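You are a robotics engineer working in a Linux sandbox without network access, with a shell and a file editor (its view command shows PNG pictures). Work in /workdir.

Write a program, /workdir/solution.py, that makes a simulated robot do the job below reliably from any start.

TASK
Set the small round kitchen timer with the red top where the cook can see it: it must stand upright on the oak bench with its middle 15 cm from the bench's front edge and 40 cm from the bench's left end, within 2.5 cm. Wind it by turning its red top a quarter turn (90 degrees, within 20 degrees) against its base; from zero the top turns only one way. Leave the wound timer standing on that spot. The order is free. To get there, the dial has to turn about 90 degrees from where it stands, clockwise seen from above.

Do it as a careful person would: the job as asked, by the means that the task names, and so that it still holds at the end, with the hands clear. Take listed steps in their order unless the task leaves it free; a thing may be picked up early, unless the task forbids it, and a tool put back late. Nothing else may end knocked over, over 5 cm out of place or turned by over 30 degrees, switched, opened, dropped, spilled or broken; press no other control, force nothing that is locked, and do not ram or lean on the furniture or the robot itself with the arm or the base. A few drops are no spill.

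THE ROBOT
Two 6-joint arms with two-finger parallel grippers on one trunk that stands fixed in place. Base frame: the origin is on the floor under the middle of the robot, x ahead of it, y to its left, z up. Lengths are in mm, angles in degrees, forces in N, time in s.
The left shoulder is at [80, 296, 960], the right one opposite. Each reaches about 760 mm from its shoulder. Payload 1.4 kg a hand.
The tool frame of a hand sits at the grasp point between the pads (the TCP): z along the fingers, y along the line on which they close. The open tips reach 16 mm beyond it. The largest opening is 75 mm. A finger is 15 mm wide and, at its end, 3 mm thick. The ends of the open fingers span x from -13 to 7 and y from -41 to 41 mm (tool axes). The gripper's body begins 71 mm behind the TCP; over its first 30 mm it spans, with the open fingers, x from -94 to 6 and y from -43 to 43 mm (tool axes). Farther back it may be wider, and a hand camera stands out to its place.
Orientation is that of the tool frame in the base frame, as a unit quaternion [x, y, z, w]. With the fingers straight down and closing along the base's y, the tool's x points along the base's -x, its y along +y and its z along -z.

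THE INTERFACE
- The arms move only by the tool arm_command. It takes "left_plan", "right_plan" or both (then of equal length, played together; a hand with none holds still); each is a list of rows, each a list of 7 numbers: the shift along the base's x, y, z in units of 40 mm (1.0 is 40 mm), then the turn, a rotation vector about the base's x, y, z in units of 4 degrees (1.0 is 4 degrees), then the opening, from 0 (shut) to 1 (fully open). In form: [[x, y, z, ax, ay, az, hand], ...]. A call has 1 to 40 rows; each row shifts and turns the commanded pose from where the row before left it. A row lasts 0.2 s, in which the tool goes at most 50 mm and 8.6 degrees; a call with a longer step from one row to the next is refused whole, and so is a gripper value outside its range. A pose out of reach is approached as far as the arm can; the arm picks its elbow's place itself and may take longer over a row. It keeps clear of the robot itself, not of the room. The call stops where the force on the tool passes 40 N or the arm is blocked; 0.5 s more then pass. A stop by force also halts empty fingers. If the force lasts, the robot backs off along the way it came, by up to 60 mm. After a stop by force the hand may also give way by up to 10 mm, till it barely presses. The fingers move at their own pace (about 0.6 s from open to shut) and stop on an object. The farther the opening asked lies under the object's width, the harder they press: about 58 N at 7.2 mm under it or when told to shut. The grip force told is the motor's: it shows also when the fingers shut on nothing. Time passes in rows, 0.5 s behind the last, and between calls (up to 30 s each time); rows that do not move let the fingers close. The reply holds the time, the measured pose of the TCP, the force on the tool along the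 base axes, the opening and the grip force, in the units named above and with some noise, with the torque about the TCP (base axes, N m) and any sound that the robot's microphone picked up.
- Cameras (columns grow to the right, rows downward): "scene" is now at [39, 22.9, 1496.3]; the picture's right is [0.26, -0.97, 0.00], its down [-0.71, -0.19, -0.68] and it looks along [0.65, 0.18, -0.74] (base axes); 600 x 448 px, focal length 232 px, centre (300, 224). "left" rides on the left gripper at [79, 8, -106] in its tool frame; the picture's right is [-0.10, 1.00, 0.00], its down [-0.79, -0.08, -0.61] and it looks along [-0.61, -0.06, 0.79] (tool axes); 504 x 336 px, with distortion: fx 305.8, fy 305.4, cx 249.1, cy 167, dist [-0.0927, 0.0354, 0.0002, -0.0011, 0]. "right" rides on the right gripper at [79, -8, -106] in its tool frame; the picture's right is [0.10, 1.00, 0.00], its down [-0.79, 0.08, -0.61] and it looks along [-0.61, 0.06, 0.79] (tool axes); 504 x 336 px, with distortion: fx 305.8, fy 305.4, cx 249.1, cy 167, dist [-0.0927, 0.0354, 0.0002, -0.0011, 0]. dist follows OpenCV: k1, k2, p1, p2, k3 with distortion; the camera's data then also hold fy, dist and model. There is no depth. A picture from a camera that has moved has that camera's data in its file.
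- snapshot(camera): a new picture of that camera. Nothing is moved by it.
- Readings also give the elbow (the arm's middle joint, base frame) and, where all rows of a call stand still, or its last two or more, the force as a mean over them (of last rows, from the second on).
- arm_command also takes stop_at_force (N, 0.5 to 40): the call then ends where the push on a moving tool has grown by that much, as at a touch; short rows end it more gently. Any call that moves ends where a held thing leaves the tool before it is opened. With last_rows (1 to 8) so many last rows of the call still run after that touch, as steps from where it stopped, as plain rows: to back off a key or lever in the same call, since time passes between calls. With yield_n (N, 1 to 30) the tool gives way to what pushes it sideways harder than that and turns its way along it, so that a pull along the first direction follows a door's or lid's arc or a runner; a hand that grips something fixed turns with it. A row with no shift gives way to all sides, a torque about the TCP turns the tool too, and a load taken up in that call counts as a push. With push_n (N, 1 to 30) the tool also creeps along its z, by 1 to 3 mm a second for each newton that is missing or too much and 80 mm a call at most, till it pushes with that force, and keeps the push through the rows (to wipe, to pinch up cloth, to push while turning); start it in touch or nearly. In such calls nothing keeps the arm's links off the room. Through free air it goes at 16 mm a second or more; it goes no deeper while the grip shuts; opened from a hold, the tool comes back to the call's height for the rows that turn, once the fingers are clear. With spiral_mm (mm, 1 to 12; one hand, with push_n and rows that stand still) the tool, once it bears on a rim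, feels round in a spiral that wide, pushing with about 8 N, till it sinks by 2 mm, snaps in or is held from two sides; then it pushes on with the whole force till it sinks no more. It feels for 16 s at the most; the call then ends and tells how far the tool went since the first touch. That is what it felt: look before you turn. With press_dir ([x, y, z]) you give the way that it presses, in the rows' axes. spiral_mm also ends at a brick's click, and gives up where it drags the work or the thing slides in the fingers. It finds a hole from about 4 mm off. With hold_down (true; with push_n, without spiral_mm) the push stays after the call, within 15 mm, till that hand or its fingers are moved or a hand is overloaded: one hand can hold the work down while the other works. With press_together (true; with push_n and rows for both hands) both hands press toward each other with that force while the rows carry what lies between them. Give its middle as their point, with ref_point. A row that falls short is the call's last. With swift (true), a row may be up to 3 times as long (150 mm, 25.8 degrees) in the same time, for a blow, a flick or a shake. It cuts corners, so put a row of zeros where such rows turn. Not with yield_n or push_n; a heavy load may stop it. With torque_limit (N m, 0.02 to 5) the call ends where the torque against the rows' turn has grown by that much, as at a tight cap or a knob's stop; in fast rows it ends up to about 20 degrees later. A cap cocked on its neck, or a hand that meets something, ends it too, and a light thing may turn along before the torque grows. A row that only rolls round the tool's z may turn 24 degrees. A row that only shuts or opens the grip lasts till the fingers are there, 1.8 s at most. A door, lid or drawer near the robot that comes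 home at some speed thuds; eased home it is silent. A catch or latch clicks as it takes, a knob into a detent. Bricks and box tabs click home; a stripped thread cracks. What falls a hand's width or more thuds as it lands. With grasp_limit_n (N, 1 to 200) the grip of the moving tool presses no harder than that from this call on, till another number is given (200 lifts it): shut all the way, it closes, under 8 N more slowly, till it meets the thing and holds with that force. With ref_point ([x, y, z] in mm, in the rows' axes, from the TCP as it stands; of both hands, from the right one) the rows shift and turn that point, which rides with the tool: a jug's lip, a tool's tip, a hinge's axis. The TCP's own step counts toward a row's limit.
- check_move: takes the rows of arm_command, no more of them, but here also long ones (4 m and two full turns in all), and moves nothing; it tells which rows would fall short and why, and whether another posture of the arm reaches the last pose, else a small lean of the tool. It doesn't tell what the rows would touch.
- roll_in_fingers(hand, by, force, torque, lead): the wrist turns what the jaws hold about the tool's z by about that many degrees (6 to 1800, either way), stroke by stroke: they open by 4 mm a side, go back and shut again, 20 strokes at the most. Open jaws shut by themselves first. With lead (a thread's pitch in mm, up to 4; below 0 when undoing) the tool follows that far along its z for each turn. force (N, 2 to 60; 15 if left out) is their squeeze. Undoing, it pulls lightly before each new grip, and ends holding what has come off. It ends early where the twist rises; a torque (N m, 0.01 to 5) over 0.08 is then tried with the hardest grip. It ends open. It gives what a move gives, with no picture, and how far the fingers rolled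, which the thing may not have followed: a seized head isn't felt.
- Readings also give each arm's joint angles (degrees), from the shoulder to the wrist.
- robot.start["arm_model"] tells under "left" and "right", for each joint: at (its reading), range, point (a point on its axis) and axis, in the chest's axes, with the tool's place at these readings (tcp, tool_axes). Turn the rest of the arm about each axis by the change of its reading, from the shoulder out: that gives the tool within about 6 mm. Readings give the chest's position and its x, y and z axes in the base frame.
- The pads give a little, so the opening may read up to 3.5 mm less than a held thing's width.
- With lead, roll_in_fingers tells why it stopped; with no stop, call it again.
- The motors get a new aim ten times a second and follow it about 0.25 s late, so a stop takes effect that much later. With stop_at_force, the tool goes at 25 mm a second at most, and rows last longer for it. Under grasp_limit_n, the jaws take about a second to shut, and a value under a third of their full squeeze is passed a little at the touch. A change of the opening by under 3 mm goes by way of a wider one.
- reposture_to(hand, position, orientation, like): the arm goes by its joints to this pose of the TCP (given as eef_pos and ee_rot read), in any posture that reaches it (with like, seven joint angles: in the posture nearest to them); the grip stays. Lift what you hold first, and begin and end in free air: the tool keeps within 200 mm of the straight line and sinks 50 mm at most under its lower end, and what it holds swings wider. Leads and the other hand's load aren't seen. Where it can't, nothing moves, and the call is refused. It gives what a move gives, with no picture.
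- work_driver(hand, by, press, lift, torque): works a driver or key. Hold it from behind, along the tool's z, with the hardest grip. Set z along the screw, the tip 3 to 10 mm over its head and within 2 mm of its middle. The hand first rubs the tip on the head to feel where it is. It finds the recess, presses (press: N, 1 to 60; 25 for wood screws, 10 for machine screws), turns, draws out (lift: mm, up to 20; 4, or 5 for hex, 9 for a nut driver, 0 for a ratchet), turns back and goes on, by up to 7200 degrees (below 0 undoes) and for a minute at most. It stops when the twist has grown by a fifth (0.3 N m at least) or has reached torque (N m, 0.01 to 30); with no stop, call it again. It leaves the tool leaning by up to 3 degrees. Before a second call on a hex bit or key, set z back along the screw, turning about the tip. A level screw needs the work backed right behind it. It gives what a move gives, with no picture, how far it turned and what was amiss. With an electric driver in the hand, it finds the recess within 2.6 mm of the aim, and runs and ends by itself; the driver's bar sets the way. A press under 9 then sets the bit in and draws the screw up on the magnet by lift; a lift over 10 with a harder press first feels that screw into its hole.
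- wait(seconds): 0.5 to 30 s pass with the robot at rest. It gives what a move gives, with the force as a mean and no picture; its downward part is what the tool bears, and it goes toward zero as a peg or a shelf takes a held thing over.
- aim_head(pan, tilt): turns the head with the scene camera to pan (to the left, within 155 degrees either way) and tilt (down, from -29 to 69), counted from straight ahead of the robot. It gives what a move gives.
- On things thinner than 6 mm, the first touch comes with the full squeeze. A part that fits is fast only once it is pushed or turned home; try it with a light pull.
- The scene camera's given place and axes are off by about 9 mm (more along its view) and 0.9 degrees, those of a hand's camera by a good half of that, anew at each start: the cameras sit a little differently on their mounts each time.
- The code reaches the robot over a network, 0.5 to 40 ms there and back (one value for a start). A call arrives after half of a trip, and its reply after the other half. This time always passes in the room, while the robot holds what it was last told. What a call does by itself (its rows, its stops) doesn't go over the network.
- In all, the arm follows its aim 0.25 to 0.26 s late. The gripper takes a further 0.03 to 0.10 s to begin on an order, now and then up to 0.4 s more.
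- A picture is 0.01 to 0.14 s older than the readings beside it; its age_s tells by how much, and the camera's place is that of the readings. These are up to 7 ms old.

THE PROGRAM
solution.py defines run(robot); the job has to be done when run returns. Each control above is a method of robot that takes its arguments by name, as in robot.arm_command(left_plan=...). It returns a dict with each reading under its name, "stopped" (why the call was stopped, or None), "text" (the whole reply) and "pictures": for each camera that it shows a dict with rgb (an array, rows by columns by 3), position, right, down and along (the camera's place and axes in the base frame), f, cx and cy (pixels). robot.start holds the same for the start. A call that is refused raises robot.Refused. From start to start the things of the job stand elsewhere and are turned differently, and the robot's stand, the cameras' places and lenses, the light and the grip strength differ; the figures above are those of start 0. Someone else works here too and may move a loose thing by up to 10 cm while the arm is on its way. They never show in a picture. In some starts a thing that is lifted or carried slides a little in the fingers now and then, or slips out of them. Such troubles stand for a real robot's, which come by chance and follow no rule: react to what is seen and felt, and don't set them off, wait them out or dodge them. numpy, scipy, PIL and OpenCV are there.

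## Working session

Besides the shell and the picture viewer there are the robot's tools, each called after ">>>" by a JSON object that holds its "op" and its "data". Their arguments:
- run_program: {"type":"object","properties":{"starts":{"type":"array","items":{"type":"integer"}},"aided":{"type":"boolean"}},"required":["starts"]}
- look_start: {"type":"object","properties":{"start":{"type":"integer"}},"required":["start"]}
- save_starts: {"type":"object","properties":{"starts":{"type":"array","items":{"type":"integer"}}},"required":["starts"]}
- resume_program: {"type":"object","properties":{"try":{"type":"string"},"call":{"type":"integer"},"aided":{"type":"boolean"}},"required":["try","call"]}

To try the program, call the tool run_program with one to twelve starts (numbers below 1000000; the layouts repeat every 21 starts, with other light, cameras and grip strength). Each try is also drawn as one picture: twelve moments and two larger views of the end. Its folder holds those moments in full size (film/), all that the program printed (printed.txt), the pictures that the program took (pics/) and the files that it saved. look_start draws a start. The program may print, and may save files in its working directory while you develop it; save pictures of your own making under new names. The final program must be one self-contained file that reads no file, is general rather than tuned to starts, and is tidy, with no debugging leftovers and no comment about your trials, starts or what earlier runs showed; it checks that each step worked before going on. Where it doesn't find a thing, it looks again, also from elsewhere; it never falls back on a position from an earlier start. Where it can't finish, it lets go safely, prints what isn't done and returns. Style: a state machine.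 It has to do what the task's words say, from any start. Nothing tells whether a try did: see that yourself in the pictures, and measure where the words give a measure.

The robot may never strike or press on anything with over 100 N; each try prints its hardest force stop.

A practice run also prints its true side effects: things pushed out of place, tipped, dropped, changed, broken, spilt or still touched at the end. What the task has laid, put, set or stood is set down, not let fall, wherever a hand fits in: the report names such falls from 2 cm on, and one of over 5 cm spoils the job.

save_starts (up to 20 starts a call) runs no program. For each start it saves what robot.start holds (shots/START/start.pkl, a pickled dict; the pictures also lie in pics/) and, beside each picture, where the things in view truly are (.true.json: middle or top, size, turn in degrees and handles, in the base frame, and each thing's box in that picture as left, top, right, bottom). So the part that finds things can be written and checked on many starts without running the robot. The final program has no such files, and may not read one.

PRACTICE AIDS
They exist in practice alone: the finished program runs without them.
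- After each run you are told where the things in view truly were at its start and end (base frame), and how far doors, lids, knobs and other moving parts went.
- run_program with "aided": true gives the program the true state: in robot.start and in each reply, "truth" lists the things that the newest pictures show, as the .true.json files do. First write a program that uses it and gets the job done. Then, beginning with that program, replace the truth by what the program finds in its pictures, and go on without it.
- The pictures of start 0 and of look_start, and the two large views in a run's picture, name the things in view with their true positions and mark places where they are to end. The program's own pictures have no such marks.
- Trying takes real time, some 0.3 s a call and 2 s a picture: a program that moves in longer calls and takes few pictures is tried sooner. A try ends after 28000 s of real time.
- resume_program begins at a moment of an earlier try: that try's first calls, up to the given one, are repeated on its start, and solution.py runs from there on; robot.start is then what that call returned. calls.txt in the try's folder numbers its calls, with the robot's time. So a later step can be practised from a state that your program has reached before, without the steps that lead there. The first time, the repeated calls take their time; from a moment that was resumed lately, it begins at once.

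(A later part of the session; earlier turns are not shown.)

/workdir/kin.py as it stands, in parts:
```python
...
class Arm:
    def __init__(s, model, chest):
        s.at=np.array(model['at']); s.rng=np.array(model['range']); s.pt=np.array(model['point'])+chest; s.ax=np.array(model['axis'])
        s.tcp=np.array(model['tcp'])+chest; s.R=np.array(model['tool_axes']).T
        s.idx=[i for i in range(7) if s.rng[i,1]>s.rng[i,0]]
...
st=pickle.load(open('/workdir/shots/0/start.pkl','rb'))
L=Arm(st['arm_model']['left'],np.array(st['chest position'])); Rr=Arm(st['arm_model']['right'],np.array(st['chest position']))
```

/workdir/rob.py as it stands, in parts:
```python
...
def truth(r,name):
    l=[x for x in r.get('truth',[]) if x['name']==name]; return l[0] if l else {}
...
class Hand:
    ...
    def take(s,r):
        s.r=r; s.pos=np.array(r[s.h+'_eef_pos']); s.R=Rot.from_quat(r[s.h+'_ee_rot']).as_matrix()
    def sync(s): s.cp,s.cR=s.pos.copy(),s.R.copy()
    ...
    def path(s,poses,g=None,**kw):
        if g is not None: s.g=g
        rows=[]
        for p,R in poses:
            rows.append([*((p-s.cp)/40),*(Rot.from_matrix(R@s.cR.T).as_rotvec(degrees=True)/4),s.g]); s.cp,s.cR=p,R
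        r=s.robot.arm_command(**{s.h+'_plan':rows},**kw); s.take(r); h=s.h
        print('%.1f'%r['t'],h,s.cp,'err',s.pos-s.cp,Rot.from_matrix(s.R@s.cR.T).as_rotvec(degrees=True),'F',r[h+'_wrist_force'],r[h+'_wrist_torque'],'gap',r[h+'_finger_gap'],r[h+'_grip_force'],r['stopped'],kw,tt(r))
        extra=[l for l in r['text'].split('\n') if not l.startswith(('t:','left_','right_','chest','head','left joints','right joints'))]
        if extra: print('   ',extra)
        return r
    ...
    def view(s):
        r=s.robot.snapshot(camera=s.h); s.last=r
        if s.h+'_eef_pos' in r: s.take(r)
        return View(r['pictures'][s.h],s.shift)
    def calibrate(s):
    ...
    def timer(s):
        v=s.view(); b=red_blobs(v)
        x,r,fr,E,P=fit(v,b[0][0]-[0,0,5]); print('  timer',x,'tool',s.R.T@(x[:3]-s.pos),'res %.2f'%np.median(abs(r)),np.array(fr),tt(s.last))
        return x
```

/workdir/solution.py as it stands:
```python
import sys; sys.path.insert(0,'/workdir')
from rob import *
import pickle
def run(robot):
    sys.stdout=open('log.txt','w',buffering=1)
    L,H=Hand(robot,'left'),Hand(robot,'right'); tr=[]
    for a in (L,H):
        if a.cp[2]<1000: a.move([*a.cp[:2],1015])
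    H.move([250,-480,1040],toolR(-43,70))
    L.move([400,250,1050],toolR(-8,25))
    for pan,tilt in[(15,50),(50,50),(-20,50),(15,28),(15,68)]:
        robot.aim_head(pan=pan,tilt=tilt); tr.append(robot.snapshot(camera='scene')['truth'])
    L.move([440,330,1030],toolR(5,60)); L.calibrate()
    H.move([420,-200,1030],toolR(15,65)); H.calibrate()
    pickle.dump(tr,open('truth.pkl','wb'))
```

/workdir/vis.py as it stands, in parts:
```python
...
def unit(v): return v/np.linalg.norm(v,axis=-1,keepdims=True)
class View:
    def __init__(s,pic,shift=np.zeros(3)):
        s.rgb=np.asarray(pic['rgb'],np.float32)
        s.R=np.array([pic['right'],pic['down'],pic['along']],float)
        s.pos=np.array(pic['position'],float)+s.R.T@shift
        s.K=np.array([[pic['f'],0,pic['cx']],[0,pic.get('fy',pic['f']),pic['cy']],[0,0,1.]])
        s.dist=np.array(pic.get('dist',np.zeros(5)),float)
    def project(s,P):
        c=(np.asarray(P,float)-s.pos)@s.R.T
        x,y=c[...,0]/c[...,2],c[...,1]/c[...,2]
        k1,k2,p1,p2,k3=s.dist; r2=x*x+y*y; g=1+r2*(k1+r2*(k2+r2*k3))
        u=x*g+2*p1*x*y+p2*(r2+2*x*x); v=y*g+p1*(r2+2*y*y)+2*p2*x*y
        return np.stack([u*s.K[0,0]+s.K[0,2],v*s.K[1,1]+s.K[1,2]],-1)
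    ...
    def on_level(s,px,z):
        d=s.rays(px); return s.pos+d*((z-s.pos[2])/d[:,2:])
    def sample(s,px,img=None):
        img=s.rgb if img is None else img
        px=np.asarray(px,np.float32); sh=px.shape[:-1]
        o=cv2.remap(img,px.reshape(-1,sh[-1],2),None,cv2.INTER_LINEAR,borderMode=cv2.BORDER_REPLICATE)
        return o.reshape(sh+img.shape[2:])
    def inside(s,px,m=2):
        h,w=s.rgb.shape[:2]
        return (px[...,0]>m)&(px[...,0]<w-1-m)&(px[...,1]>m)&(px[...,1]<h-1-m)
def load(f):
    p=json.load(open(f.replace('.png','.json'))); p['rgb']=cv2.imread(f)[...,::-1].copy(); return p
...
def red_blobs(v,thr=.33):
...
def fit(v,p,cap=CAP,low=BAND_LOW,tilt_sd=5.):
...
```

View /workdir/pics/m.png

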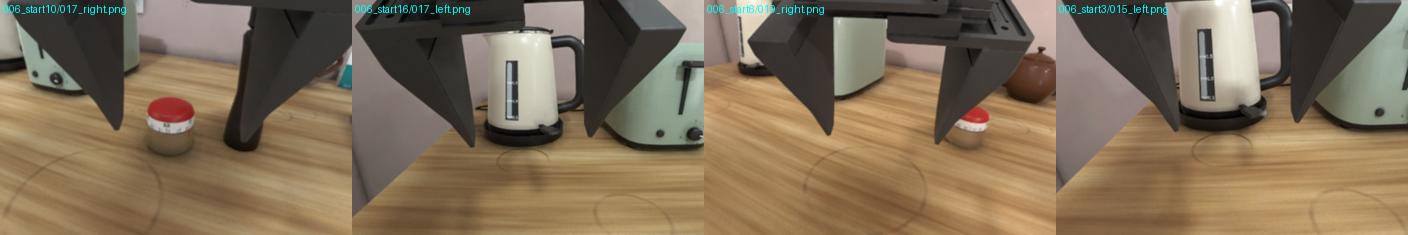

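```bash
cd /workdir; cat > t3.py <<'E'
from vis import *
from PIL import Image
import glob
ims=[]
for s in (2,10,17):
    f=sorted(glob.glob(f'runs/006_start{s}/pics/*scene.png'))[1]
    v=View(load(f)); X,Y=np.meshgrid(np.arange(1100,150,-3.),np.arange(800,-700,-3.),indexing='ij')
    im=v.sample(v.project(np.dstack([X,Y,X*0+904])))
    r,g,b=np.moveaxis(im,-1,0)
    y=(g-b)/(r+g+b+30); y2=(r-b)/(r+g+b+30)
    ims.append(np.vstack([im,np.dstack([y*1200+50]*3)]).clip(0,255).astype(np.uint8))
    print(s,np.percentile(y[190:240,200:400],[1,50,99]),np.percentile(y2[190:240,200:400],[1,50,99]))
Image.fromarray(np.hstack(ims)).save('pics/z.png')
v=View(load(sorted(glob.glob(f'runs/006_start17/pics/*scene.png'))[1]))
X=np.arange(290,380,3.); P=np.dstack(np.broadcast_arrays(X[:,None],np.arange(-200,0,5.)[None],904))
print(np.c_[X,v.sample(v.project(P)).mean(1)].round().astype(int).T)
E
python3 t3.py
```

```text
2 [0.08903802 0.10370868 0.11567999] [0.15492001 0.18869489 0.22233995]
10 [0.07455154 0.09040792 0.10341562] [0.12228599 0.15990392 0.18980741]
17 [0.09476613 0.11193989 0.1249987 ] [0.15382503 0.19173871 0.22369613]
[[290 293 296 299 302 305 308 311 314 317 320 323 326 329 332 335 338 341
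  344 347 350 353 356 359 362 365 368 371 374 377]
 [162 163 163 147 148 158 160 161 162 162 162 158 169 159 149 158 206 199
  196 193 194 197 195 195 187 179 182 184 183 182]
 [154 156 157 142 142 152 153 154 155 154 148 132 137 125 113 122 169 160
  157 154 156 159 158 158 149 141 144 146 145 145]
 [133 136 138 123 123 132 132 134 134 132 120  92  91  79  68  74 117 107
  103 100 102 106 105 106  97  90  93  95  94  93]]
```

View /workdir/pics/z.png

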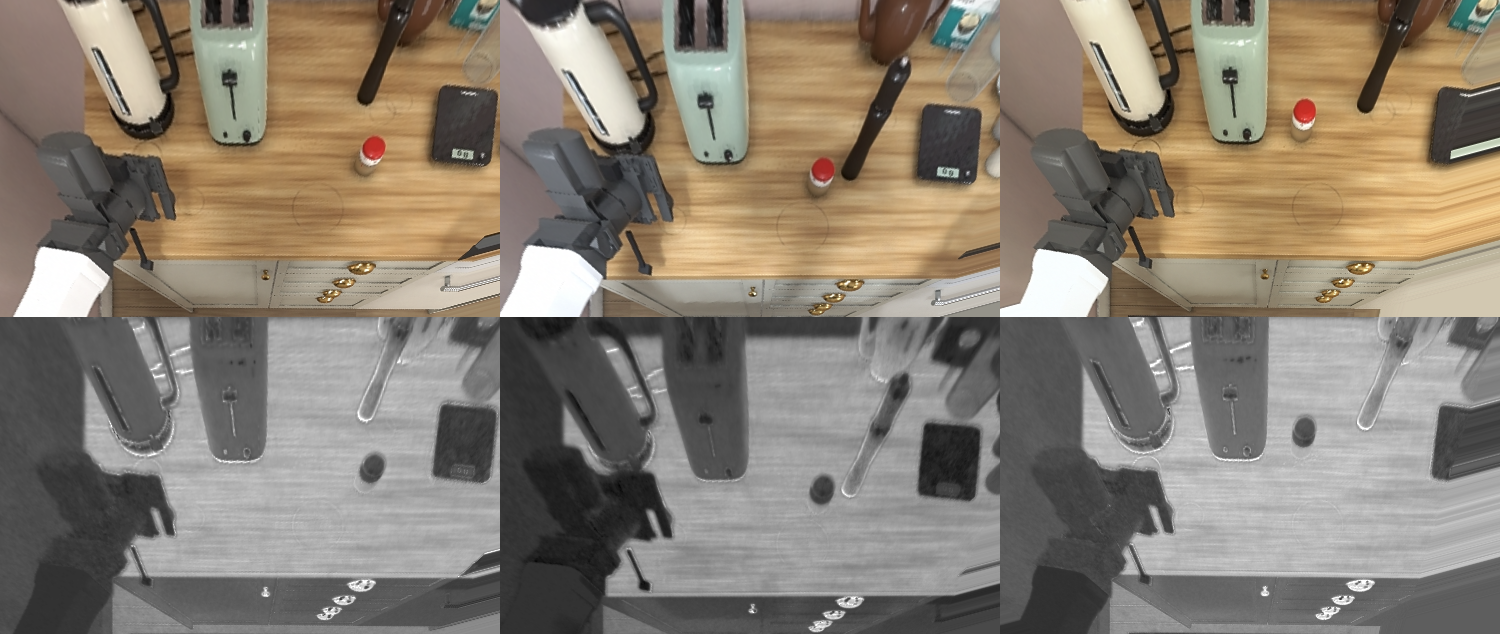

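```bash
cd /workdir; cat > bench.py <<'E'
from vis import *
def wood_mask(v,level):
    rgb=cv2.GaussianBlur(v.rgb,(0,0),.6); r,g,b=np.moveaxis(rgb,-1,0); t=r+g+b+30
    f=np.dstack([(g-b)/t,(r-g)/t,t])
    X,Y=np.meshgrid(np.arange(420,620,8.),np.arange(-350,350,8.))
    px=v.project(np.dstack([X,Y,X*0+level])); s=v.sample(px,f)[v.inside(px)]
    ref=np.median(s[s[:,0]>.6*np.percentile(s[:,0],85)],0)
    return ((abs(f[...,0]/ref[0]-1.05)<.4)&(abs(f[...,1]-ref[1])<.045)&(f[...,2]>.42*ref[2])).astype(np.float32)
def edge_pixels(v,wood,starts,out,length,level):
    s=np.arange(0,length,2.); P=starts[:,None]+s[:,None]*out; px=v.project(P)
    seen=v.inside(px,3)&((P-v.pos)@v.R[2]>100); w=v.sample(px,wood)*seen
    yel=v.sample(px,v.rgb[...,1]-v.rgb[...,2]); found=[]
    for i in range(len(P)):
        for k in np.nonzero((w[i,15:-13]>.5)&(w[i,16:-12]<=.5))[0]+15:
            if w[i,k-15:k].mean()>.85 and w[i,k+1:k+12].mean()<.15 and seen[i,k+12]:
                seg=yel[i,k-7:k+9]; hi,lo=seg[:3].mean(),seg[-3:].mean()
                if hi-lo>8: found.append(P[i,k-7]+out*2*(np.clip((seg-lo)/(hi-lo),0,1).sum()-.5))
    return np.array(found).reshape(-1,3)
def on_line(P,axis,most=4.):
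    best=np.zeros(len(P),bool)
    for slope in np.tan(np.radians(np.arange(-most,most+.1,.5))):
        d=P[:,axis]-slope*P[:,1-axis]; near=abs(d[:,None]-d)<3.5
        if len(P) and near.sum(1).max()>best.sum(): best=near[near.sum(1).argmax()]
    return P[best]
def bench_edges(v,level):
    wood=wood_mask(v,level)
    y=np.arange(-600,600,10.); F=on_line(edge_pixels(v,wood,np.c_[y*0+560,y,y*0+level-34],np.array([-1.,0,0]),380,level),0)
    x=np.arange(250,1000,6.); E=on_line(edge_pixels(v,wood,np.c_[x,x*0+300,x*0+level],np.array([0,1.,0]),500,level),1)
    return v.project(F),v.project(E)
def cap_pixel(v,level):
    b=[p for p,a,d in red_blobs(v) if abs(p[2]-level-55)<130]
    d=unit(b[0]-v.pos); p=v.pos+d*(level+54-v.pos[2])/d[2]
    x=fit(v,p-[0,0,4],tilt_sd=.3)[0]; return v.project(x[:3]+[0,0,4])
import copy
def remount(v,m):
    w=copy.copy(v); w.pos=v.pos+v.R.T@m[:3]; w.R=Rot.from_rotvec(m[3:6],degrees=True).as_matrix()@v.R; return w
E
cat > t4.py <<'E'
from bench import *
import glob,pickle
np.set_printoptions(precision=1,suppress=True,linewidth=200)
def solve(obs,level,lsd,truth=None):
    def res(x):
        out=[x[:6]/[5,5,8,.55,.55,.55],[(x[9]-level)/lsd]]
        a=np.radians(x[8]); n=np.array([np.cos(a),np.sin(a)]); m=np.array([-n[1],n[0]])
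        for v,F,E,c in obs:
            w=remount(v,x[:6])
            if len(F): out.append(((w.on_level(F,x[9]-34)[:,:2]-x[6:8])@n)/(1.*np.sqrt(len(F)/3)))
            if len(E): out.append(((w.on_level(E,x[9])[:,:2]-x[6:8])@m)/(1.5*np.sqrt(len(E)/3)))
            if c is not None: out.append((w.on_level(c,x[9]+54)[0,:2]-x[10:12])/1.)
        if truth is not None: out.append((x[6:]-truth)*3)
        return np.concatenate(out)
    x=least_squares(res,np.r_[np.zeros(6),340,540,0,level,600,-200]).x
    a=np.radians(x[8]); n=np.array([np.cos(a),np.sin(a)]); m=np.array([-n[1],n[0]])
    return x,x[6:8]+150*n-400*m
for s in (2,3,5,6,10,14,16,17):
    tr={t['name']:t for t in pickle.load(open(f'runs/006_start{s}/truth.pkl','rb'))[0]}
    T=np.array(tr['kitchen timer']['centre'][:2]); C=np.array(tr['oak bench']['centre'][:2])+[-379.5,910]; G=C+[150,-400]
    obs=[]
    for f in sorted(glob.glob(f'runs/006_start{s}/pics/*scene.png'))[1:]:
        v=View(load(f)); F,E=bench_edges(v,904)
        try: c=cap_pixel(v,904); c=c if v.inside(c,18) else None
        except Exception: c=None
        obs.append((v,F,E,c))
    xt,_=solve(obs,904,1,np.r_[C,0,904,T])
    out=[]
    for use in([0],[0,1,2],[0,1,2,3,4]):
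        x,g=solve([obs[i] for i in use],904,3)
        px=remount(obs[0][0],x[:6]).project(np.r_[g,x[9]+54])
        out.append(remount(obs[0][0],xt[:6]).on_level(px,958)[0,:2]-G)
    print(s,[(len(o[1]),len(o[2])) for o in obs],'true mount',xt[:6],'goal err',*out,'est',x[:6])
E
python3 t4.py
```

```text
2 [(94, 32), (62, 28), (97, 33), (51, 39), (97, 29)] true mount [11.5 -1.5  2.3  0.1  0.3  0.2] goal err [ 0.8 -0.5] [ 2.4 -3.5] [ 1.5 -1.4] est [10.5 -0.7  3.1  0.2  0.3  0.2]
3 [(89, 20), (62, 18), (97, 26), (28, 30), (100, 13)] true mount [  29.6 -213.4  240.6   29.6   11.3    3.2] goal err [-32.9  48.7] [ 1013.2 -1648.6] [  883.2 -1574.9] est [  0.2 134.4 -34.7  -9.   -4.9  -8.6]
5 [(88, 28), (60, 27), (93, 36), (45, 38), (95, 24)] true mount [ -2.4  -0.2 -16.9  -0.1  -1.1   0.3] goal err [ 6.  -2.1] [ 4.7 -7. ] [ 0.9 -0.3] est [ -2.6  -0.9 -15.9  -0.1  -1.1   0.3]
6 [(88, 34), (57, 30), (91, 34), (42, 42), (92, 29)] true mount [-3.6 -4.3 -3.5 -0.2  0.4 -0.2] goal err [ 3.9 -9. ] [ 5.6 -9.8] [ 1.6 -1.6] est [-3.5 -7.2 -2.  -0.1  0.3 -0.3]
10 [(97, 23), (60, 19), (102, 24), (19, 33), (108, 28)] true mount [110.1  76.7 -29.   -5.3  10.3   1.7] goal err [ -32.3 -236. ] [  762.7 -1528.4] [ 227.3 -560.2] est [  1.1  86.2 -41.1   2.   11.2   9.7]
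14 [(88, 38), (59, 41), (97, 15), (42, 55), (97, 25)] true mount [ 230.6 -156.2  204.4   18.2   26.     1.5] goal err [-56.3   9.3] [  620.8 -1175.4] [  523.8 -1013. ] est [  3.5 117.1 -45.6   4.5   1.5  -6.5]
16 [(91, 35), (60, 30), (97, 34), (44, 40), (95, 32)] true mount [ 2.4  3.9  6.  -0.4  1.   0.5] goal err [-0.5 -1.9] [0.1 1.1] [ 1.7 -1.2] est [ 1.4  4.4  6.9 -0.3  1.   0.5]
17 [(80, 33), (50, 31), (87, 7), (9, 43), (89, 11)] true mount [123.7 -79.3  -2.4   6.    8.7  -0.5] goal err [10.2  4.3] [ 234.3 -532.9] [ 105.8 -272.6] est [-4.9 15.2 -8.8 11.   1.   1.1]
```

```bash
cd /workdir; python3 - <<'E'
s=open('t4.py').read()
s=s.replace("        obs.append((v,F,E,c))","        if c is not None and np.linalg.norm(v.on_level(c,958)[0,:2]-T)>50: print('  wrong blob',s,f[-13:],v.on_level(c,958)[0]); c=None\n        obs.append((v,F,E,c))")
s=s.replace("for use in([0],[0,1,2],[0,1,2,3,4]):\n        x,g=solve([obs[i] for i in use],904,3)","for use,lv,sd in(([0],904,3),([0,3,4],904,3),([0,1,2,3,4],904,3),([0,1,2,3,4],909,3),([0,1,2,3,4],900,50)):\n        x,g=solve([obs[i] for i in use],lv,sd)")
s=s.replace("'est',x[:6])","'level',x[9:10])").replace("[(len(o[1]),len(o[2])) for o in obs],","")
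open('t4.py','w').write(s)
E
python3 t4.py
```

```text
2 true mount [11.5 -1.5  2.3  0.1  0.3  0.2] goal err [ 0.8 -0.5] [ 1.5 -1.7] [ 1.5 -1.4] [ 3.2 -4.4] [ 15.3 -26.6] level [943.2]
  wrong blob 3 009_scene.png [ 1069.5 -1529.1   958. ]
3 true mount [-6.4  5.3 -9.7  1.2  0.2 -0.1] goal err [0.2 8.9] [-1.   9.1] [ 1.1 -0.5] [ 2.7 -3.6] [-2.2  5.7] level [893.4]
5 true mount [ -2.4  -0.2 -16.9  -0.1  -1.1   0.3] goal err [ 6.  -2.1] [ 1.7 -3.1] [ 0.9 -0.3] [ 2.6 -3.3] [-4.6  9.8] level [886.6]
6 true mount [-3.6 -4.3 -3.5 -0.2  0.4 -0.2] goal err [ 3.9 -9. ] [ 2.4 -4. ] [ 1.6 -1.6] [ 3.3 -4.6] [ 13.9 -24.2] level [939.2]
10 true mount [110.1  76.7 -29.   -5.3  10.3   1.7] goal err [ -32.3 -236. ] [  78.6 -382.6] [ 227.3 -560.2] [ 231.2 -567.2] [-40606.4  64350.6] level [1537.]
  wrong blob 14 011_scene.png [ 1146.6 -1457.4   958. ]
14 true mount [170.3 -83.1  20.    7.2  13.   -1.4] goal err [-6.6 -0.7] [  0.4 -10.2] [ 142.8 -375.6] [ 145.2 -380.5] [ 3092.8 -5968.8] level [1543.5]
16 true mount [ 2.4  3.9  6.  -0.4  1.   0.5] goal err [-0.5 -1.9] [ 1.8 -1.4] [ 1.7 -1.2] [ 3.3 -4.2] [ 13.1 -22.1] level [936.7]
17 true mount [123.7 -79.3  -2.4   6.    8.7  -0.5] goal err [10.2  4.3] [11.4 -2.7] [ 105.8 -272.6] [ 108.  -277.1] [  5360.9 -10106.3] level [1534.7]
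```

```bash
cd /workdir; cat > t5.py <<'E'
from bench import *
import glob
np.set_printoptions(precision=1,suppress=True,linewidth=200)
for s in (10,14,17):
    for f in sorted(glob.glob(f'runs/006_start{s}/pics/*scene.png'))[1:]:
        v=View(load(f)); F,E=bench_edges(v,904)
        print(s,f[-13:],len(F),v.on_level(F,870)[[0,-1],:2].ravel(),len(E),v.on_level(E,904)[[0,-1],:2].ravel())
E
python3 t5.py
```

```text
10 005_scene.png 97 [ 278.3 -580.   276.9  499.9] 23 [286.  348.  849.9 338.6]
10 007_scene.png 60 [ 280.8 -180.   276.8  430. ] 19 [490.  591.3 814.1 589.9]
10 009_scene.png 102 [ 284.5 -600.   285.   530. ] 24 [550.  349.1 855.9 363.9]
10 011_scene.png 19 [266.6 210.  263.9 440. ] 33 [388.  603.5 772.1 600.6]
10 013_scene.png 108 [ 285.8 -600.   287.6  560. ] 28 [304.  357.3 862.  338.7]
14 007_scene.png 88 [ 394.3 -550.   392.8  440. ] 38 [717.9 590.3 939.9 595.3]
14 009_scene.png 59 [ 400.7 -220.   401.8  360. ] 41 [472.  593.9 982.  594.4]
14 011_scene.png 97 [ 392.2 -600.1  389.3  490. ] 15 [448.  354.9 988.  335.8]
14 013_scene.png 42 [381.2 -30.  382.3 380. ] 55 [382.  585.2 928.1 585.9]
14 015_scene.png 97 [ 402.7 -590.   401.6  460. ] 25 [771.9 599.2 915.9 602.6]
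17 007_scene.png 80 [ 334.7 -469.9  347.6  439.9] 33 [705.9 551.1 897.9 552.2]
17 009_scene.png 50 [ 328.1 -120.   335.8  410. ] 31 [735.9 543.3 915.9 543.4]
17 011_scene.png 87 [ 348.1 -570.1  357.5  390.1] 7 [340.  372.1 910.1 330.3]
17 013_scene.png 9 [342.6 300.  343.  380. ] 43 [646.1 552.2 898.  556.9]
17 015_scene.png 89 [ 336.6 -510.   349.2  490. ] 11 [730.  549.8 790.  549.8]
```

```bash
cd /workdir; cat > job.py <<'E'
"""Stand the kitchen timer on its spot on the bench and wind it a quarter turn.

The head camera finds the bench's edges, the timer and what stands round it. One hand fetches the
timer. The left hand then turns it until its pointer faces the robot, presses it lightly on the
bench and turns the top, while the hand's camera reads the pointer against the scale.

Lengths are in mm and angles in degrees. A heading is counted anticlockwise from the base's x.
"""
import copy
from dataclasses import dataclass, replace

import cv2
import numpy as np
from scipy.optimize import least_squares
from scipy.spatial.transform import Rotation

# The job.
FROM_FRONT, FROM_LEFT_END = 150.0, 400.0
SPOT_TOLERANCE = 15.0
WIND_AIM = 93.0                 # a little over a quarter turn, as a wound timer runs down
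WIND_RANGE = (85.0, 100.0)

# The timer, by heights over its foot.
RADIUS = 31.0
POINTER_HEIGHTS = (23.0, 31.0)
BAND_BOTTOM, BAND_TOP = 35.5, 50.0
NUMBER_HEIGHTS = (44.0, 48.5)
NUMBER_PITCH = 60.0
CAP_PROFILE = ((31.0, 50.0), (30.2, 53.5), (28.5, 57.0), (25.0, 59.6), (20.0, 62.0), (10.0, 62.5))
CAP_MIDDLE = 54.0

# The bench. Its height is only a first guess, until a hand's camera has measured it.
USUAL_BENCH_HEIGHT = 900.0
BENCH_THICKNESS = 34.0

# The gripper, in tool axes.
FINGERTIPS = np.array([[5.8, -39.3, 16.0], [5.8, 39.3, 16.0]])
FINGER_HEEL = np.array([-94.0, 72.0, -71.0])
HAND_CAMERA = np.array([79.0, 0.0, -106.0])

# How the hands work.
SURVEY_VIEWS = ((45, 45), (35, 66), (-10, 66), (20, 28), (0, 50))
SEARCH_VIEWS = ((0, 50), (-30, 50), (30, 50), (0, 66))
TRAVEL_HEIGHT = 130.0           # of an empty hand over the bench
CARRY_HEIGHT = 16.0             # of the timer's foot over the bench
HOVER = 70.0                    # how far the hand stands off the timer between two grips
SWING = 55.0                    # how far the hand swings to either side of its arm
TOP_GRIP_HEIGHT = 53.0          # the pads bear on the top alone
WHOLE_GRIP_HEIGHT = 40.0        # the pads bear on top and base together
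MAX_TROUBLES, MAX_GRIPS = 8, 16

UP = np.array([0.0, 0.0, 1.0])


class Trouble(Exception):
    """A step did not work; the robot lets go, clears the bench and looks again."""


class CannotFinish(Exception):
    """There is no way left to do the job."""


# ---------------------------------------------------------------------------------------- geometry

def unit(v):
    return v / np.linalg.norm(v, axis=-1, keepdims=True)


def wrap(angle, period=360.0):
    return (angle + period / 2) % period - period / 2


def direction(heading):
    a = np.radians(heading)
    return np.stack([np.cos(a), np.sin(a), np.zeros_like(a)], axis=-1)


def heading_of(v):
    return float(np.degrees(np.arctan2(v[1], v[0])))


def flat_distance(a, b):
    return float(np.linalg.norm((a - b)[:2]))


def rotation(rotvec):
    return Rotation.from_rotvec(rotvec, degrees=True).as_matrix()


def rotvec_between(start, end):
    return Rotation.from_matrix(end @ start.T).as_rotvec(degrees=True)


def tool_axes(heading, pitch):
    """Axes of a hand that points along heading, pitch below level, and closes sideways."""
    ahead = direction(heading)
    z = ahead * np.cos(np.radians(pitch)) - UP * np.sin(np.radians(pitch))
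    y = np.cross(UP, ahead)
    return np.column_stack([np.cross(y, z), y, z])


def circle(radius, height, headings):
    return radius * direction(headings) + height * UP


@dataclass
class TimerPose:
    """The middle of the timer's foot, and how its axis leans, as one camera sees them."""
    foot: np.ndarray
    lean: np.ndarray

    def place(self, local):
        return self.foot + local @ self.lean.T

    def side_facing(self, point):
        return heading_of(self.lean.T @ (point - self.foot))

    @property
    def tilt(self):
        return float(np.degrees(np.arccos(min(1.0, self.lean[2, 2]))))


@dataclass
class Grip:
    """A way to hold the timer between the pads."""
    heading: float
    pitch: float
    height: float

    def pose(self, timer, standoff=0.0):
        axes = tool_axes(self.heading, self.pitch)
        past_axis = 4.0 * direction(self.heading)
        return timer.place(self.height * UP + past_axis - standoff * axes[:, 2]), timer.lean @ axes


# ------------------------------------------------------------------------------------------ vision

class View:
    """A picture with its camera."""

    def __init__(self, picture):
        self.rgb = np.asarray(picture["rgb"], np.float32)
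        self.position = np.array(picture["position"], float)
        self.axes = np.array([picture["right"], picture["down"], picture["along"]], float)
        self.focal = np.array([picture["f"], picture.get("fy", picture["f"])], float)
        self.centre = np.array([picture["cx"], picture["cy"]], float)
        self.distortion = np.array(picture.get("dist", np.zeros(5)), float)

    def remounted(self, shift, turn=(0.0, 0.0, 0.0)):
        """The same picture, with the camera shifted and turned in its own axes."""
        view = copy.copy(self)
        view.position = self.position + self.axes.T @ shift
        view.axes = rotation(turn) @ self.axes
        return view

    def project(self, points):
        x, y, z = np.moveaxis((points - self.position) @ self.axes.T, -1, 0)
        x, y = x / np.maximum(z, 1.0), y / np.maximum(z, 1.0)
        k1, k2, p1, p2, k3 = self.distortion
        r2 = x * x + y * y
        gain = 1 + r2 * (k1 + r2 * (k2 + r2 * k3))
        u = x * gain + 2 * p1 * x * y + p2 * (r2 + 2 * x * x)
        v = y * gain + 2 * p2 * x * y + p1 * (r2 + 2 * y * y)
        return np.stack([u, v], axis=-1) * self.focal + self.centre

    def rays(self, pixels):
        scaled = (np.reshape(pixels, (-1, 1, 2)) - self.centre) / self.focal
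        ideal = cv2.undistortPoints(scaled, np.eye(3), self.distortion)[:, 0]
        return unit(np.column_stack([ideal, np.ones(len(ideal))]) @ self.axes)

    def on_level(self, pixels, level):
        rays = self.rays(pixels)
        return self.position + rays * (level - self.position[2]) / rays[:, 2:]

    def shows(self, pixels, margin=3):
        size = np.array(self.rgb.shape[1::-1])
        return np.all((pixels > margin) & (pixels < size - 1 - margin), axis=-1)


def sample(image, pixels):
    """The image at a two-dimensional array of pixel positions."""
    return cv2.remap(image, np.clip(pixels, -1e4, 1e4).astype(np.float32), None, cv2.INTER_LINEAR,
                     borderMode=cv2.BORDER_REPLICATE)


def redness(rgb):
    red, green, blue = np.moveaxis(rgb, -1, 0)
    return red - green - np.abs(green - blue)


def relative_redness(rgb):
    return redness(rgb) / (rgb[..., 0] + rgb[..., 1] + 20)


def red_blobs(view):
    """For each red patch, where it would lie if it were as wide as the timer's cap."""
    smooth = cv2.GaussianBlur(view.rgb, (0, 0), 0.8)
    mask = (relative_redness(smooth) > 0.28) & (smooth[..., 0] > 50)
    _, labels, stats, _ = cv2.connectedComponentsWithStats(mask.astype(np.uint8))
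    areas = stats[1:, cv2.CC_STAT_AREA]
    places = []
    for index in np.argsort(-areas)[:6]:
        if areas[index] >= 40:
            rays = view.rays(np.argwhere(labels == index + 1)[:, ::-1])
            middle = unit(rays.mean(axis=0))
            width = np.ptp(rays @ unit(np.cross(middle, UP)) / (rays @ middle)) + 1.5 / view.focal[0]
            places.append(view.position + middle * 2 * RADIUS / width)
    return places


def falling_edges(image, pixels, normals, reach):
    """Where the image falls most steeply along each normal, and by how much."""
    offsets = np.arange(-reach - 1, reach + 1.01, 0.25)
    profiles = sample(image, pixels[:, None] + normals[:, None] * offsets[:, None])
    fall = profiles[:, :-8] - profiles[:, 8:]
    strongest = fall.max(axis=1)
    near = np.abs(np.arange(fall.shape[1]) - fall.argmax(axis=1)[:, None]) < 8
    weights = np.clip(fall - 0.6 * strongest[:, None], 0, None) * near
    offset = (weights * offsets[4:-4]).sum(axis=1) / (weights.sum(axis=1) + 1e-9)
    return pixels + normals * offset[:, None], strongest


def outward_normals(tangents, outward):
    normals = unit(tangents)[:, ::-1] * [1, -1]
    return normals * np.sign(np.sum(normals * outward, axis=1))[:, None]


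def timer_edges(view, pose, reach):
    """Match the cap's outline and the white band's lower rim to edges in the picture."""
    cap = np.vstack([circle(r, z, np.arange(0.0, 360.0, 5.0)) for r, z in CAP_PROFILE])
    pixels = view.project(pose.place(cap))
    hull = cv2.convexHull(pixels.astype(np.float32), returnPoints=False)[:, 0]
    cap, pixels = cap[hull], pixels[hull]
    tangents = unit(np.roll(pixels, -1, axis=0) - pixels) + unit(pixels - np.roll(pixels, 1, axis=0))
    cap_normals = outward_normals(tangents, pixels - pixels.mean(axis=0))
    cap_edges, cap_contrast = falling_edges(redness(view.rgb), pixels, cap_normals, reach)

    rim = circle(RADIUS, BAND_BOTTOM, pose.side_facing(view.position) + np.arange(-66.0, 67.0, 3.0))
    pixels = view.project(pose.place(rim))
    rim_normals = outward_normals(np.gradient(pixels, axis=0), view.project(pose.place(rim - UP)) - pixels)
    rim_edges, rim_contrast = falling_edges(view.rgb[..., 1], pixels, rim_normals, reach)

    edges = np.vstack([cap_edges, rim_edges])
    found = np.concatenate([cap_contrast > 10, rim_contrast > 12]) & view.shows(edges)
    return np.vstack([cap, rim])[found], edges[found], np.vstack([cap_normals, rim_normals])[found], len(edges)


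def fit_timer(view, foot, lean_spread):
    """The timer's pose from a guess of its foot, and the share of its edges that agree with it."""
    def pose_of(x):
        lean = rotation([x[3], x[4], 0.0])
        return TimerPose(x[:3] - lean @ (BAND_TOP * UP), lean)

    x = np.concatenate([foot + BAND_TOP * UP, [0.0, 0.0]])
    width = 2 * RADIUS * view.focal[0] / np.linalg.norm(x[:3] - view.position)
    for reach in np.maximum(1.5, width * np.array([0.12, 0.08, 0.05, 0.03, 0.02])):
        if (x[:3] - view.position) @ view.axes[2] < 2 * RADIUS:
            return None, 0.0
        points, edges, normals, sought = timer_edges(view, pose_of(x), reach)
        if len(points) < 30:
            return None, 0.0

        def misfit(y):
            across = np.sum((view.project(pose_of(y).place(points)) - edges) * normals, axis=1)
            return np.concatenate([across, y[3:] / lean_spread])

        result = least_squares(misfit, x, loss="cauchy", f_scale=max(0.4, reach / 4), max_nfev=25)
        x = result.x
    return pose_of(x), np.sum(np.abs(result.fun[:-2]) < 0.6 + width / 200) / sought


def timer_close_up(view, expected):
    """The timer's pose in the picture of a hand's camera, or None."""
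    best, best_share = None, 0.6
    for foot in [p - CAP_MIDDLE * UP for p in red_blobs(view)[:2]] + [expected]:
        if np.linalg.norm(foot - expected) < 160:
            pose, share = fit_timer(view, foot, lean_spread=5.0)
            if share > best_share:
                best, best_share = pose, share
            if best_share > 0.85:
                break
    return best


def timer_from_afar(view, level):
    """The foot of a timer that stands on the given level in the head camera's picture, or None."""
    best, best_share = None, 0.6
    for place in red_blobs(view):
        cap = view.on_level(view.project(place), level + CAP_MIDDLE)[0]
        size_ratio = np.linalg.norm(cap - view.position) / np.linalg.norm(place - view.position)
        if 0.7 < size_ratio < 1.3 and np.linalg.norm(cap[:2]) < 1100:
            pose, share = fit_timer(view, cap - CAP_MIDDLE * UP, lean_spread=0.3)
            if share > best_share:
                cap = view.on_level(view.project(pose.place(CAP_MIDDLE * UP)), level + CAP_MIDDLE)[0]
                best, best_share = cap - CAP_MIDDLE * UP, share
    return best


def read_scale(view, pose):
    """The side that the base's pointer is on, and how far it is past a number; None if hidden."""
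    def unrolled(heights, sides):
        pixels = view.project(pose.place(np.array([circle(RADIUS, z, sides) for z in np.linspace(*heights, 7)])))
        return sample(view.rgb, pixels), view.shows(pixels)

    near_side = pose.side_facing(view.position)
    sides = near_side + np.arange(-72.0, 72.1, 0.5)
    base, shown = unrolled(POINTER_HEIGHTS, sides)
    red = np.median(relative_redness(base) * shown, axis=0)
    red -= np.median(red)
    peak = red.argmax()
    if red[peak] < 0.1 or abs(sides[peak] - near_side) > 66:
        return None
    pointer = np.average(sides, weights=np.clip(red - red[peak] / 2, 0, None) * (abs(sides - sides[peak]) < 10))

    sides = near_side + np.arange(-66.0, 66.1, 0.5)
    band, shown = unrolled(NUMBER_HEIGHTS, sides)
    if not shown.all():
        return None
    light = band.mean(axis=(0, 2))[None]
    paper = cv2.morphologyEx(light, cv2.MORPH_CLOSE, np.ones((1, 61), np.uint8))
    ink = (1 - light / paper)[0] * np.cos(np.radians(sides - near_side)) ** 2
    phase = np.sum(ink * np.exp(2j * np.pi * (pointer - sides) / NUMBER_PITCH))
    if abs(phase) < 0.35 * ink.sum():
        return None
    return pointer, np.angle(phase) * NUMBER_PITCH / (2 * np.pi)


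def fingertip_pixel(view, near, reach=34):
    """The far end of the dark finger that comes up to near from the picture's bottom."""
    corner = np.round(near).astype(int) - reach
    patch = cv2.GaussianBlur(view.rgb[..., 0], (0, 0), 0.7)[corner[1]:, corner[0]:][:3 * reach, :2 * reach]
    patch = cv2.resize(patch, None, fx=4, fy=4, interpolation=cv2.INTER_LINEAR)
    threshold = (np.percentile(patch[-2 * reach:], 20) + np.median(patch[:2 * reach])) / 2
    dark = cv2.morphologyEx((patch < threshold).astype(np.uint8), cv2.MORPH_OPEN,
                            cv2.getStructuringElement(cv2.MORPH_ELLIPSE, (13, 13)))
    labels = cv2.connectedComponents(dark)[1]
    rows, columns = np.nonzero(labels == np.bincount(labels[-1], minlength=2)[1:].argmax() + 1)
    if len(rows) == 0:
        return None
    return corner + (np.array([columns[rows < rows.min() + 8].mean(), rows.min()]) - 1.5) / 4


def camera_shift(view, tips):
    """The shift of a hand's camera that brings the open fingertips to where it shows them, or None."""
    pixels = [fingertip_pixel(view, near) for near in view.project(tips)]
    if any(pixel is None for pixel in pixels):
        return None
    result = least_squares(lambda s: (view.remounted(s).project(tips) - pixels).ravel(), np.zeros(3))
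    return result.x if np.abs(result.fun).max() < 2.5 else None


def wood_mask(view, level):
    """Where the picture has the colour of the bench in front of the robot."""
    red, green, blue = np.moveaxis(cv2.GaussianBlur(view.rgb, (0, 0), 0.6), -1, 0)
    total = red + green + blue + 30
    colour = np.dstack([(green - blue) / total, (red - green) / total, total])
    x, y = np.meshgrid(np.arange(420.0, 620.0, 8.0), np.arange(-350.0, 350.0, 8.0))
    pixels = view.project(np.dstack([x, y, np.full_like(x, level)]))
    seen = sample(colour, pixels)[view.shows(pixels)]
    wood = np.median(seen[seen[:, 0] >= 0.6 * np.percentile(seen[:, 0], 85)], axis=0)
    return ((np.abs(colour[..., 0] / wood[0] - 1.05) < 0.4) & (np.abs(colour[..., 1] - wood[1]) < 0.045)
            & (colour[..., 2] > 0.42 * wood[2])).astype(np.float32)


def wood_ends(view, wood, starts, outward, length):
    """On lines that run outward from the starts, the points where a stretch of wood ends."""
    step = 2.0
    lines = starts[:, None] + np.arange(0.0, length, step)[:, None] * outward
    pixels = view.project(lines)
    shown = view.shows(pixels)
    on_wood = (sample(wood, pixels) > 0.5) & shown
    yellow = sample(view.rgb[..., 1] - view.rgb[..., 2], pixels)
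    ends = []
    for i, k in np.argwhere(on_wood[:, 15:-13] & ~on_wood[:, 16:-12]) + [0, 15]:
        if on_wood[i, k - 15:k].mean() > 0.85 and on_wood[i, k + 1:k + 12].mean() < 0.15 and shown[i, k + 12]:
            across = yellow[i, k - 7:k + 9]
            inner, outer = across[:3].mean(), across[-3:].mean()
            if inner - outer > 8:
                covered = np.clip((across - outer) / (inner - outer), 0, 1).sum() - 0.5
                ends.append(lines[i, k - 7] + outward * step * covered)
    return np.reshape(ends, (-1, 3))


def straight_edge(points, axis):
    """The most points that lie on one line roughly square to the given base axis."""
    best = points[:0]
    for slope in np.tan(np.radians(np.arange(-12.0, 12.1, 0.5))) if len(points) else ():
        offsets = points[:, axis] - slope * points[:, 1 - axis]
        together = np.abs(offsets[:, None] - offsets) < 3.5
        line = points[together[together.sum(axis=1).argmax()]]
        if len(line) > len(best):
            best = line
    return best


class Bench:
    """The bench's front left corner, fitted together with the way the head camera sits on its mount."""

    MOUNT_SPREAD = np.array([5.0, 5.0, 8.0, 0.55, 0.55, 0.55])

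    def __init__(self):
        self.level = USUAL_BENCH_HEIGHT
        self.sightings = []         # (view, "front" or "left", pixels along that edge)
        self.mount = np.zeros(6)
        self.corner, self.inward, self.rightward = None, None, None

    def add_view(self, view):
        wood = wood_mask(view, self.level)
        starts = np.array([[560.0, y, self.level - BENCH_THICKNESS] for y in np.arange(-600.0, 600.0, 10.0)])
        front = straight_edge(wood_ends(view, wood, starts, direction(180.0), 400.0), axis=0)
        starts = np.array([[x, 300.0, self.level] for x in np.arange(200.0, 900.0, 6.0)])
        left = straight_edge(wood_ends(view, wood, starts, direction(90.0), 500.0), axis=1)
        self.sightings += [(view, edge, view.project(points))
                           for edge, points in (("front", front), ("left", left)) if len(points) >= 18]

    def _offsets(self, x, view, edge, pixels):
        """How far the pixels lie off their edge, for mount x[:6], corner x[6:8] and heading x[8]."""
        level = self.level - (BENCH_THICKNESS if edge == "front" else 0.0)
        points = view.remounted(x[:3], x[3:6]).on_level(pixels, level)
        return (points[:, :2] - x[6:8]) @ direction(x[8] + (0.0 if edge == "front" else 90.0))[:2]

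    def fit(self):
        """Fit the sightings, dropping those that disagree. True if both edges are well seen."""
        def misfit(x):
            return np.concatenate([x[:6] / self.MOUNT_SPREAD]
                                  + [self._offsets(x, *s) / np.sqrt(len(s[2]) / 2) for s in self.sightings])

        while all(sum(s[1] == edge for s in self.sightings) >= 2 for edge in ("front", "left")):
            x = least_squares(misfit, least_squares(misfit, np.zeros(9)).x, loss="cauchy").x
            errors = [np.abs(self._offsets(x, *s)).mean() for s in self.sightings]
            if max(errors) < 4.0:
                self.mount, self.corner = x[:6], np.append(x[6:8], self.level)
                self.inward, self.rightward = direction(x[8]), direction(x[8] - 90.0)
                return True
            del self.sightings[int(np.argmax(errors))]
        return False

    def corrected(self, view):
        return view.remounted(self.mount[:3], self.mount[3:])

    def depth(self, points):
        """How far points lie behind the front edge."""
        return (points - self.corner) @ self.inward

    @property
    def spot(self):
        return self.corner + FROM_FRONT * self.inward + FROM_LEFT_END * self.rightward


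class FreeSpace:
    """For each place on the bench, how far it is from anything but the timer."""

    CELL = 4.0
    ORIGIN = np.array([100.0, -800.0])

    def __init__(self, view, bench, foot):
        x, y = np.meshgrid(np.arange(250), np.arange(400))
        cells = np.dstack([self.ORIGIN + self.CELL * np.dstack([x, y]), np.full(x.shape, bench.level)])
        wood = wood_mask(view, bench.level)
        rims = [circle(RADIUS + 7, z, np.arange(0.0, 360.0, 15.0)) for z in (-3.0, CAP_PROFILE[-1][1])]
        cv2.fillConvexPoly(wood, cv2.convexHull(view.project(foot + np.vstack(rims)).round().astype(np.int32)), 1.0)
        pixels = view.project(cells)
        on_bench = (bench.depth(cells) > 40) & ((cells - bench.corner) @ bench.rightward > 40)
        taken = ((sample(wood, pixels) < 0.5) & view.shows(pixels) & on_bench).astype(np.uint8)
        taken = cv2.morphologyEx(taken, cv2.MORPH_OPEN, np.ones((4, 4), np.uint8))
        self.distance = self.CELL * cv2.distanceTransform(1 - taken, cv2.DIST_L2, 5)

    def clearance(self, foot, grip):
        """The least room round a hand that comes in along its heading to this grip."""
        axes = tool_axes(0.0, grip.pitch)
        heel, tip = axes @ FINGER_HEEL, axes @ FINGERTIPS[1]
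        outline = [tip[:2], (tip[:2] + heel[:2]) / 2] + [(x, heel[1]) for x in np.arange(heel[0], -260, -15)]
        outline = np.array([(x + 4.0, y * side) for x, y in outline for side in (-1, -0.5, 0, 0.5, 1)])
        points = foot + outline[:, :1] * direction(grip.heading) + outline[:, 1:] * direction(grip.heading + 90.0)
        return float(sample(self.distance, ((points[:, :2] - self.ORIGIN) / self.CELL)[None]).min())


# ------------------------------------------------------------------------------------------- hands

class Hand:
    """One arm. Its joints are soft, so the pose that it aims at and the one that it reads differ."""

    def __init__(self, robot, side):
        self.robot, self.side = robot, side
        self._read(robot.start)
        self.aim, self.aim_axes = self.position, self.axes
        self.opening = 1.0
        self.camera_shift = None
        self.parked = False

        model = robot.start["arm_model"][side]
        joints = np.array(model["point"]) + robot.start["chest position"]
        roll_axis = unit(np.array(model["axis"][6]))
        wrist = joints[6] + roll_axis * ((joints[5] - joints[6]) @ roll_axis)
        self.shoulder = np.append(joints[0][:2], joints[1][2])
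        self.shoulder_offset = flat_distance(joints[1], joints[0])
        self.arm_length = np.linalg.norm(joints[3] - joints[1]) + np.linalg.norm(joints[4] - joints[3])
        self.wrist_length = np.linalg.norm(wrist - joints[4])
        self.wrist_in_tool = np.array(model["tool_axes"]) @ (wrist - robot.start["chest position"] - model["tcp"])

    def _read(self, reply):
        self.position = np.array(reply[self.side + "_eef_pos"], float)
        self.axes = Rotation.from_quat(reply[self.side + "_ee_rot"]).as_matrix()
        self.gap = reply[self.side + "_finger_gap"]

    def bearing(self, point):
        return heading_of(point - self.shoulder)

    def spare_reach(self, position, axes):
        """How much further the arm could stretch from this pose."""
        wrist = position + axes @ self.wrist_in_tool
        outward = direction(self.bearing(wrist))
        link = unit(outward * (axes[:, 2] @ outward) + UP * axes[2, 2])
        stretch = wrist - self.wrist_length * link - self.shoulder - self.shoulder_offset * outward
        return self.arm_length - np.linalg.norm(stretch)

    @property
    def holding(self):
        return self.opening < 1.0 and abs(self.gap - 2 * RADIUS) < 7.0

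    def follow(self, poses):
        """Aim at the poses in turn, one in each row."""
        rows = []
        for position, axes in poses:
            rows.append([*(position - self.aim) / 40.0, *rotvec_between(self.aim_axes, axes) / 4.0, self.opening])
            self.aim, self.aim_axes = position, axes
        self.parked = False
        for first in range(0, len(rows), 40):
            reply = self.robot.arm_command(**{self.side + "_plan": np.array(rows[first:first + 40]).tolist()})
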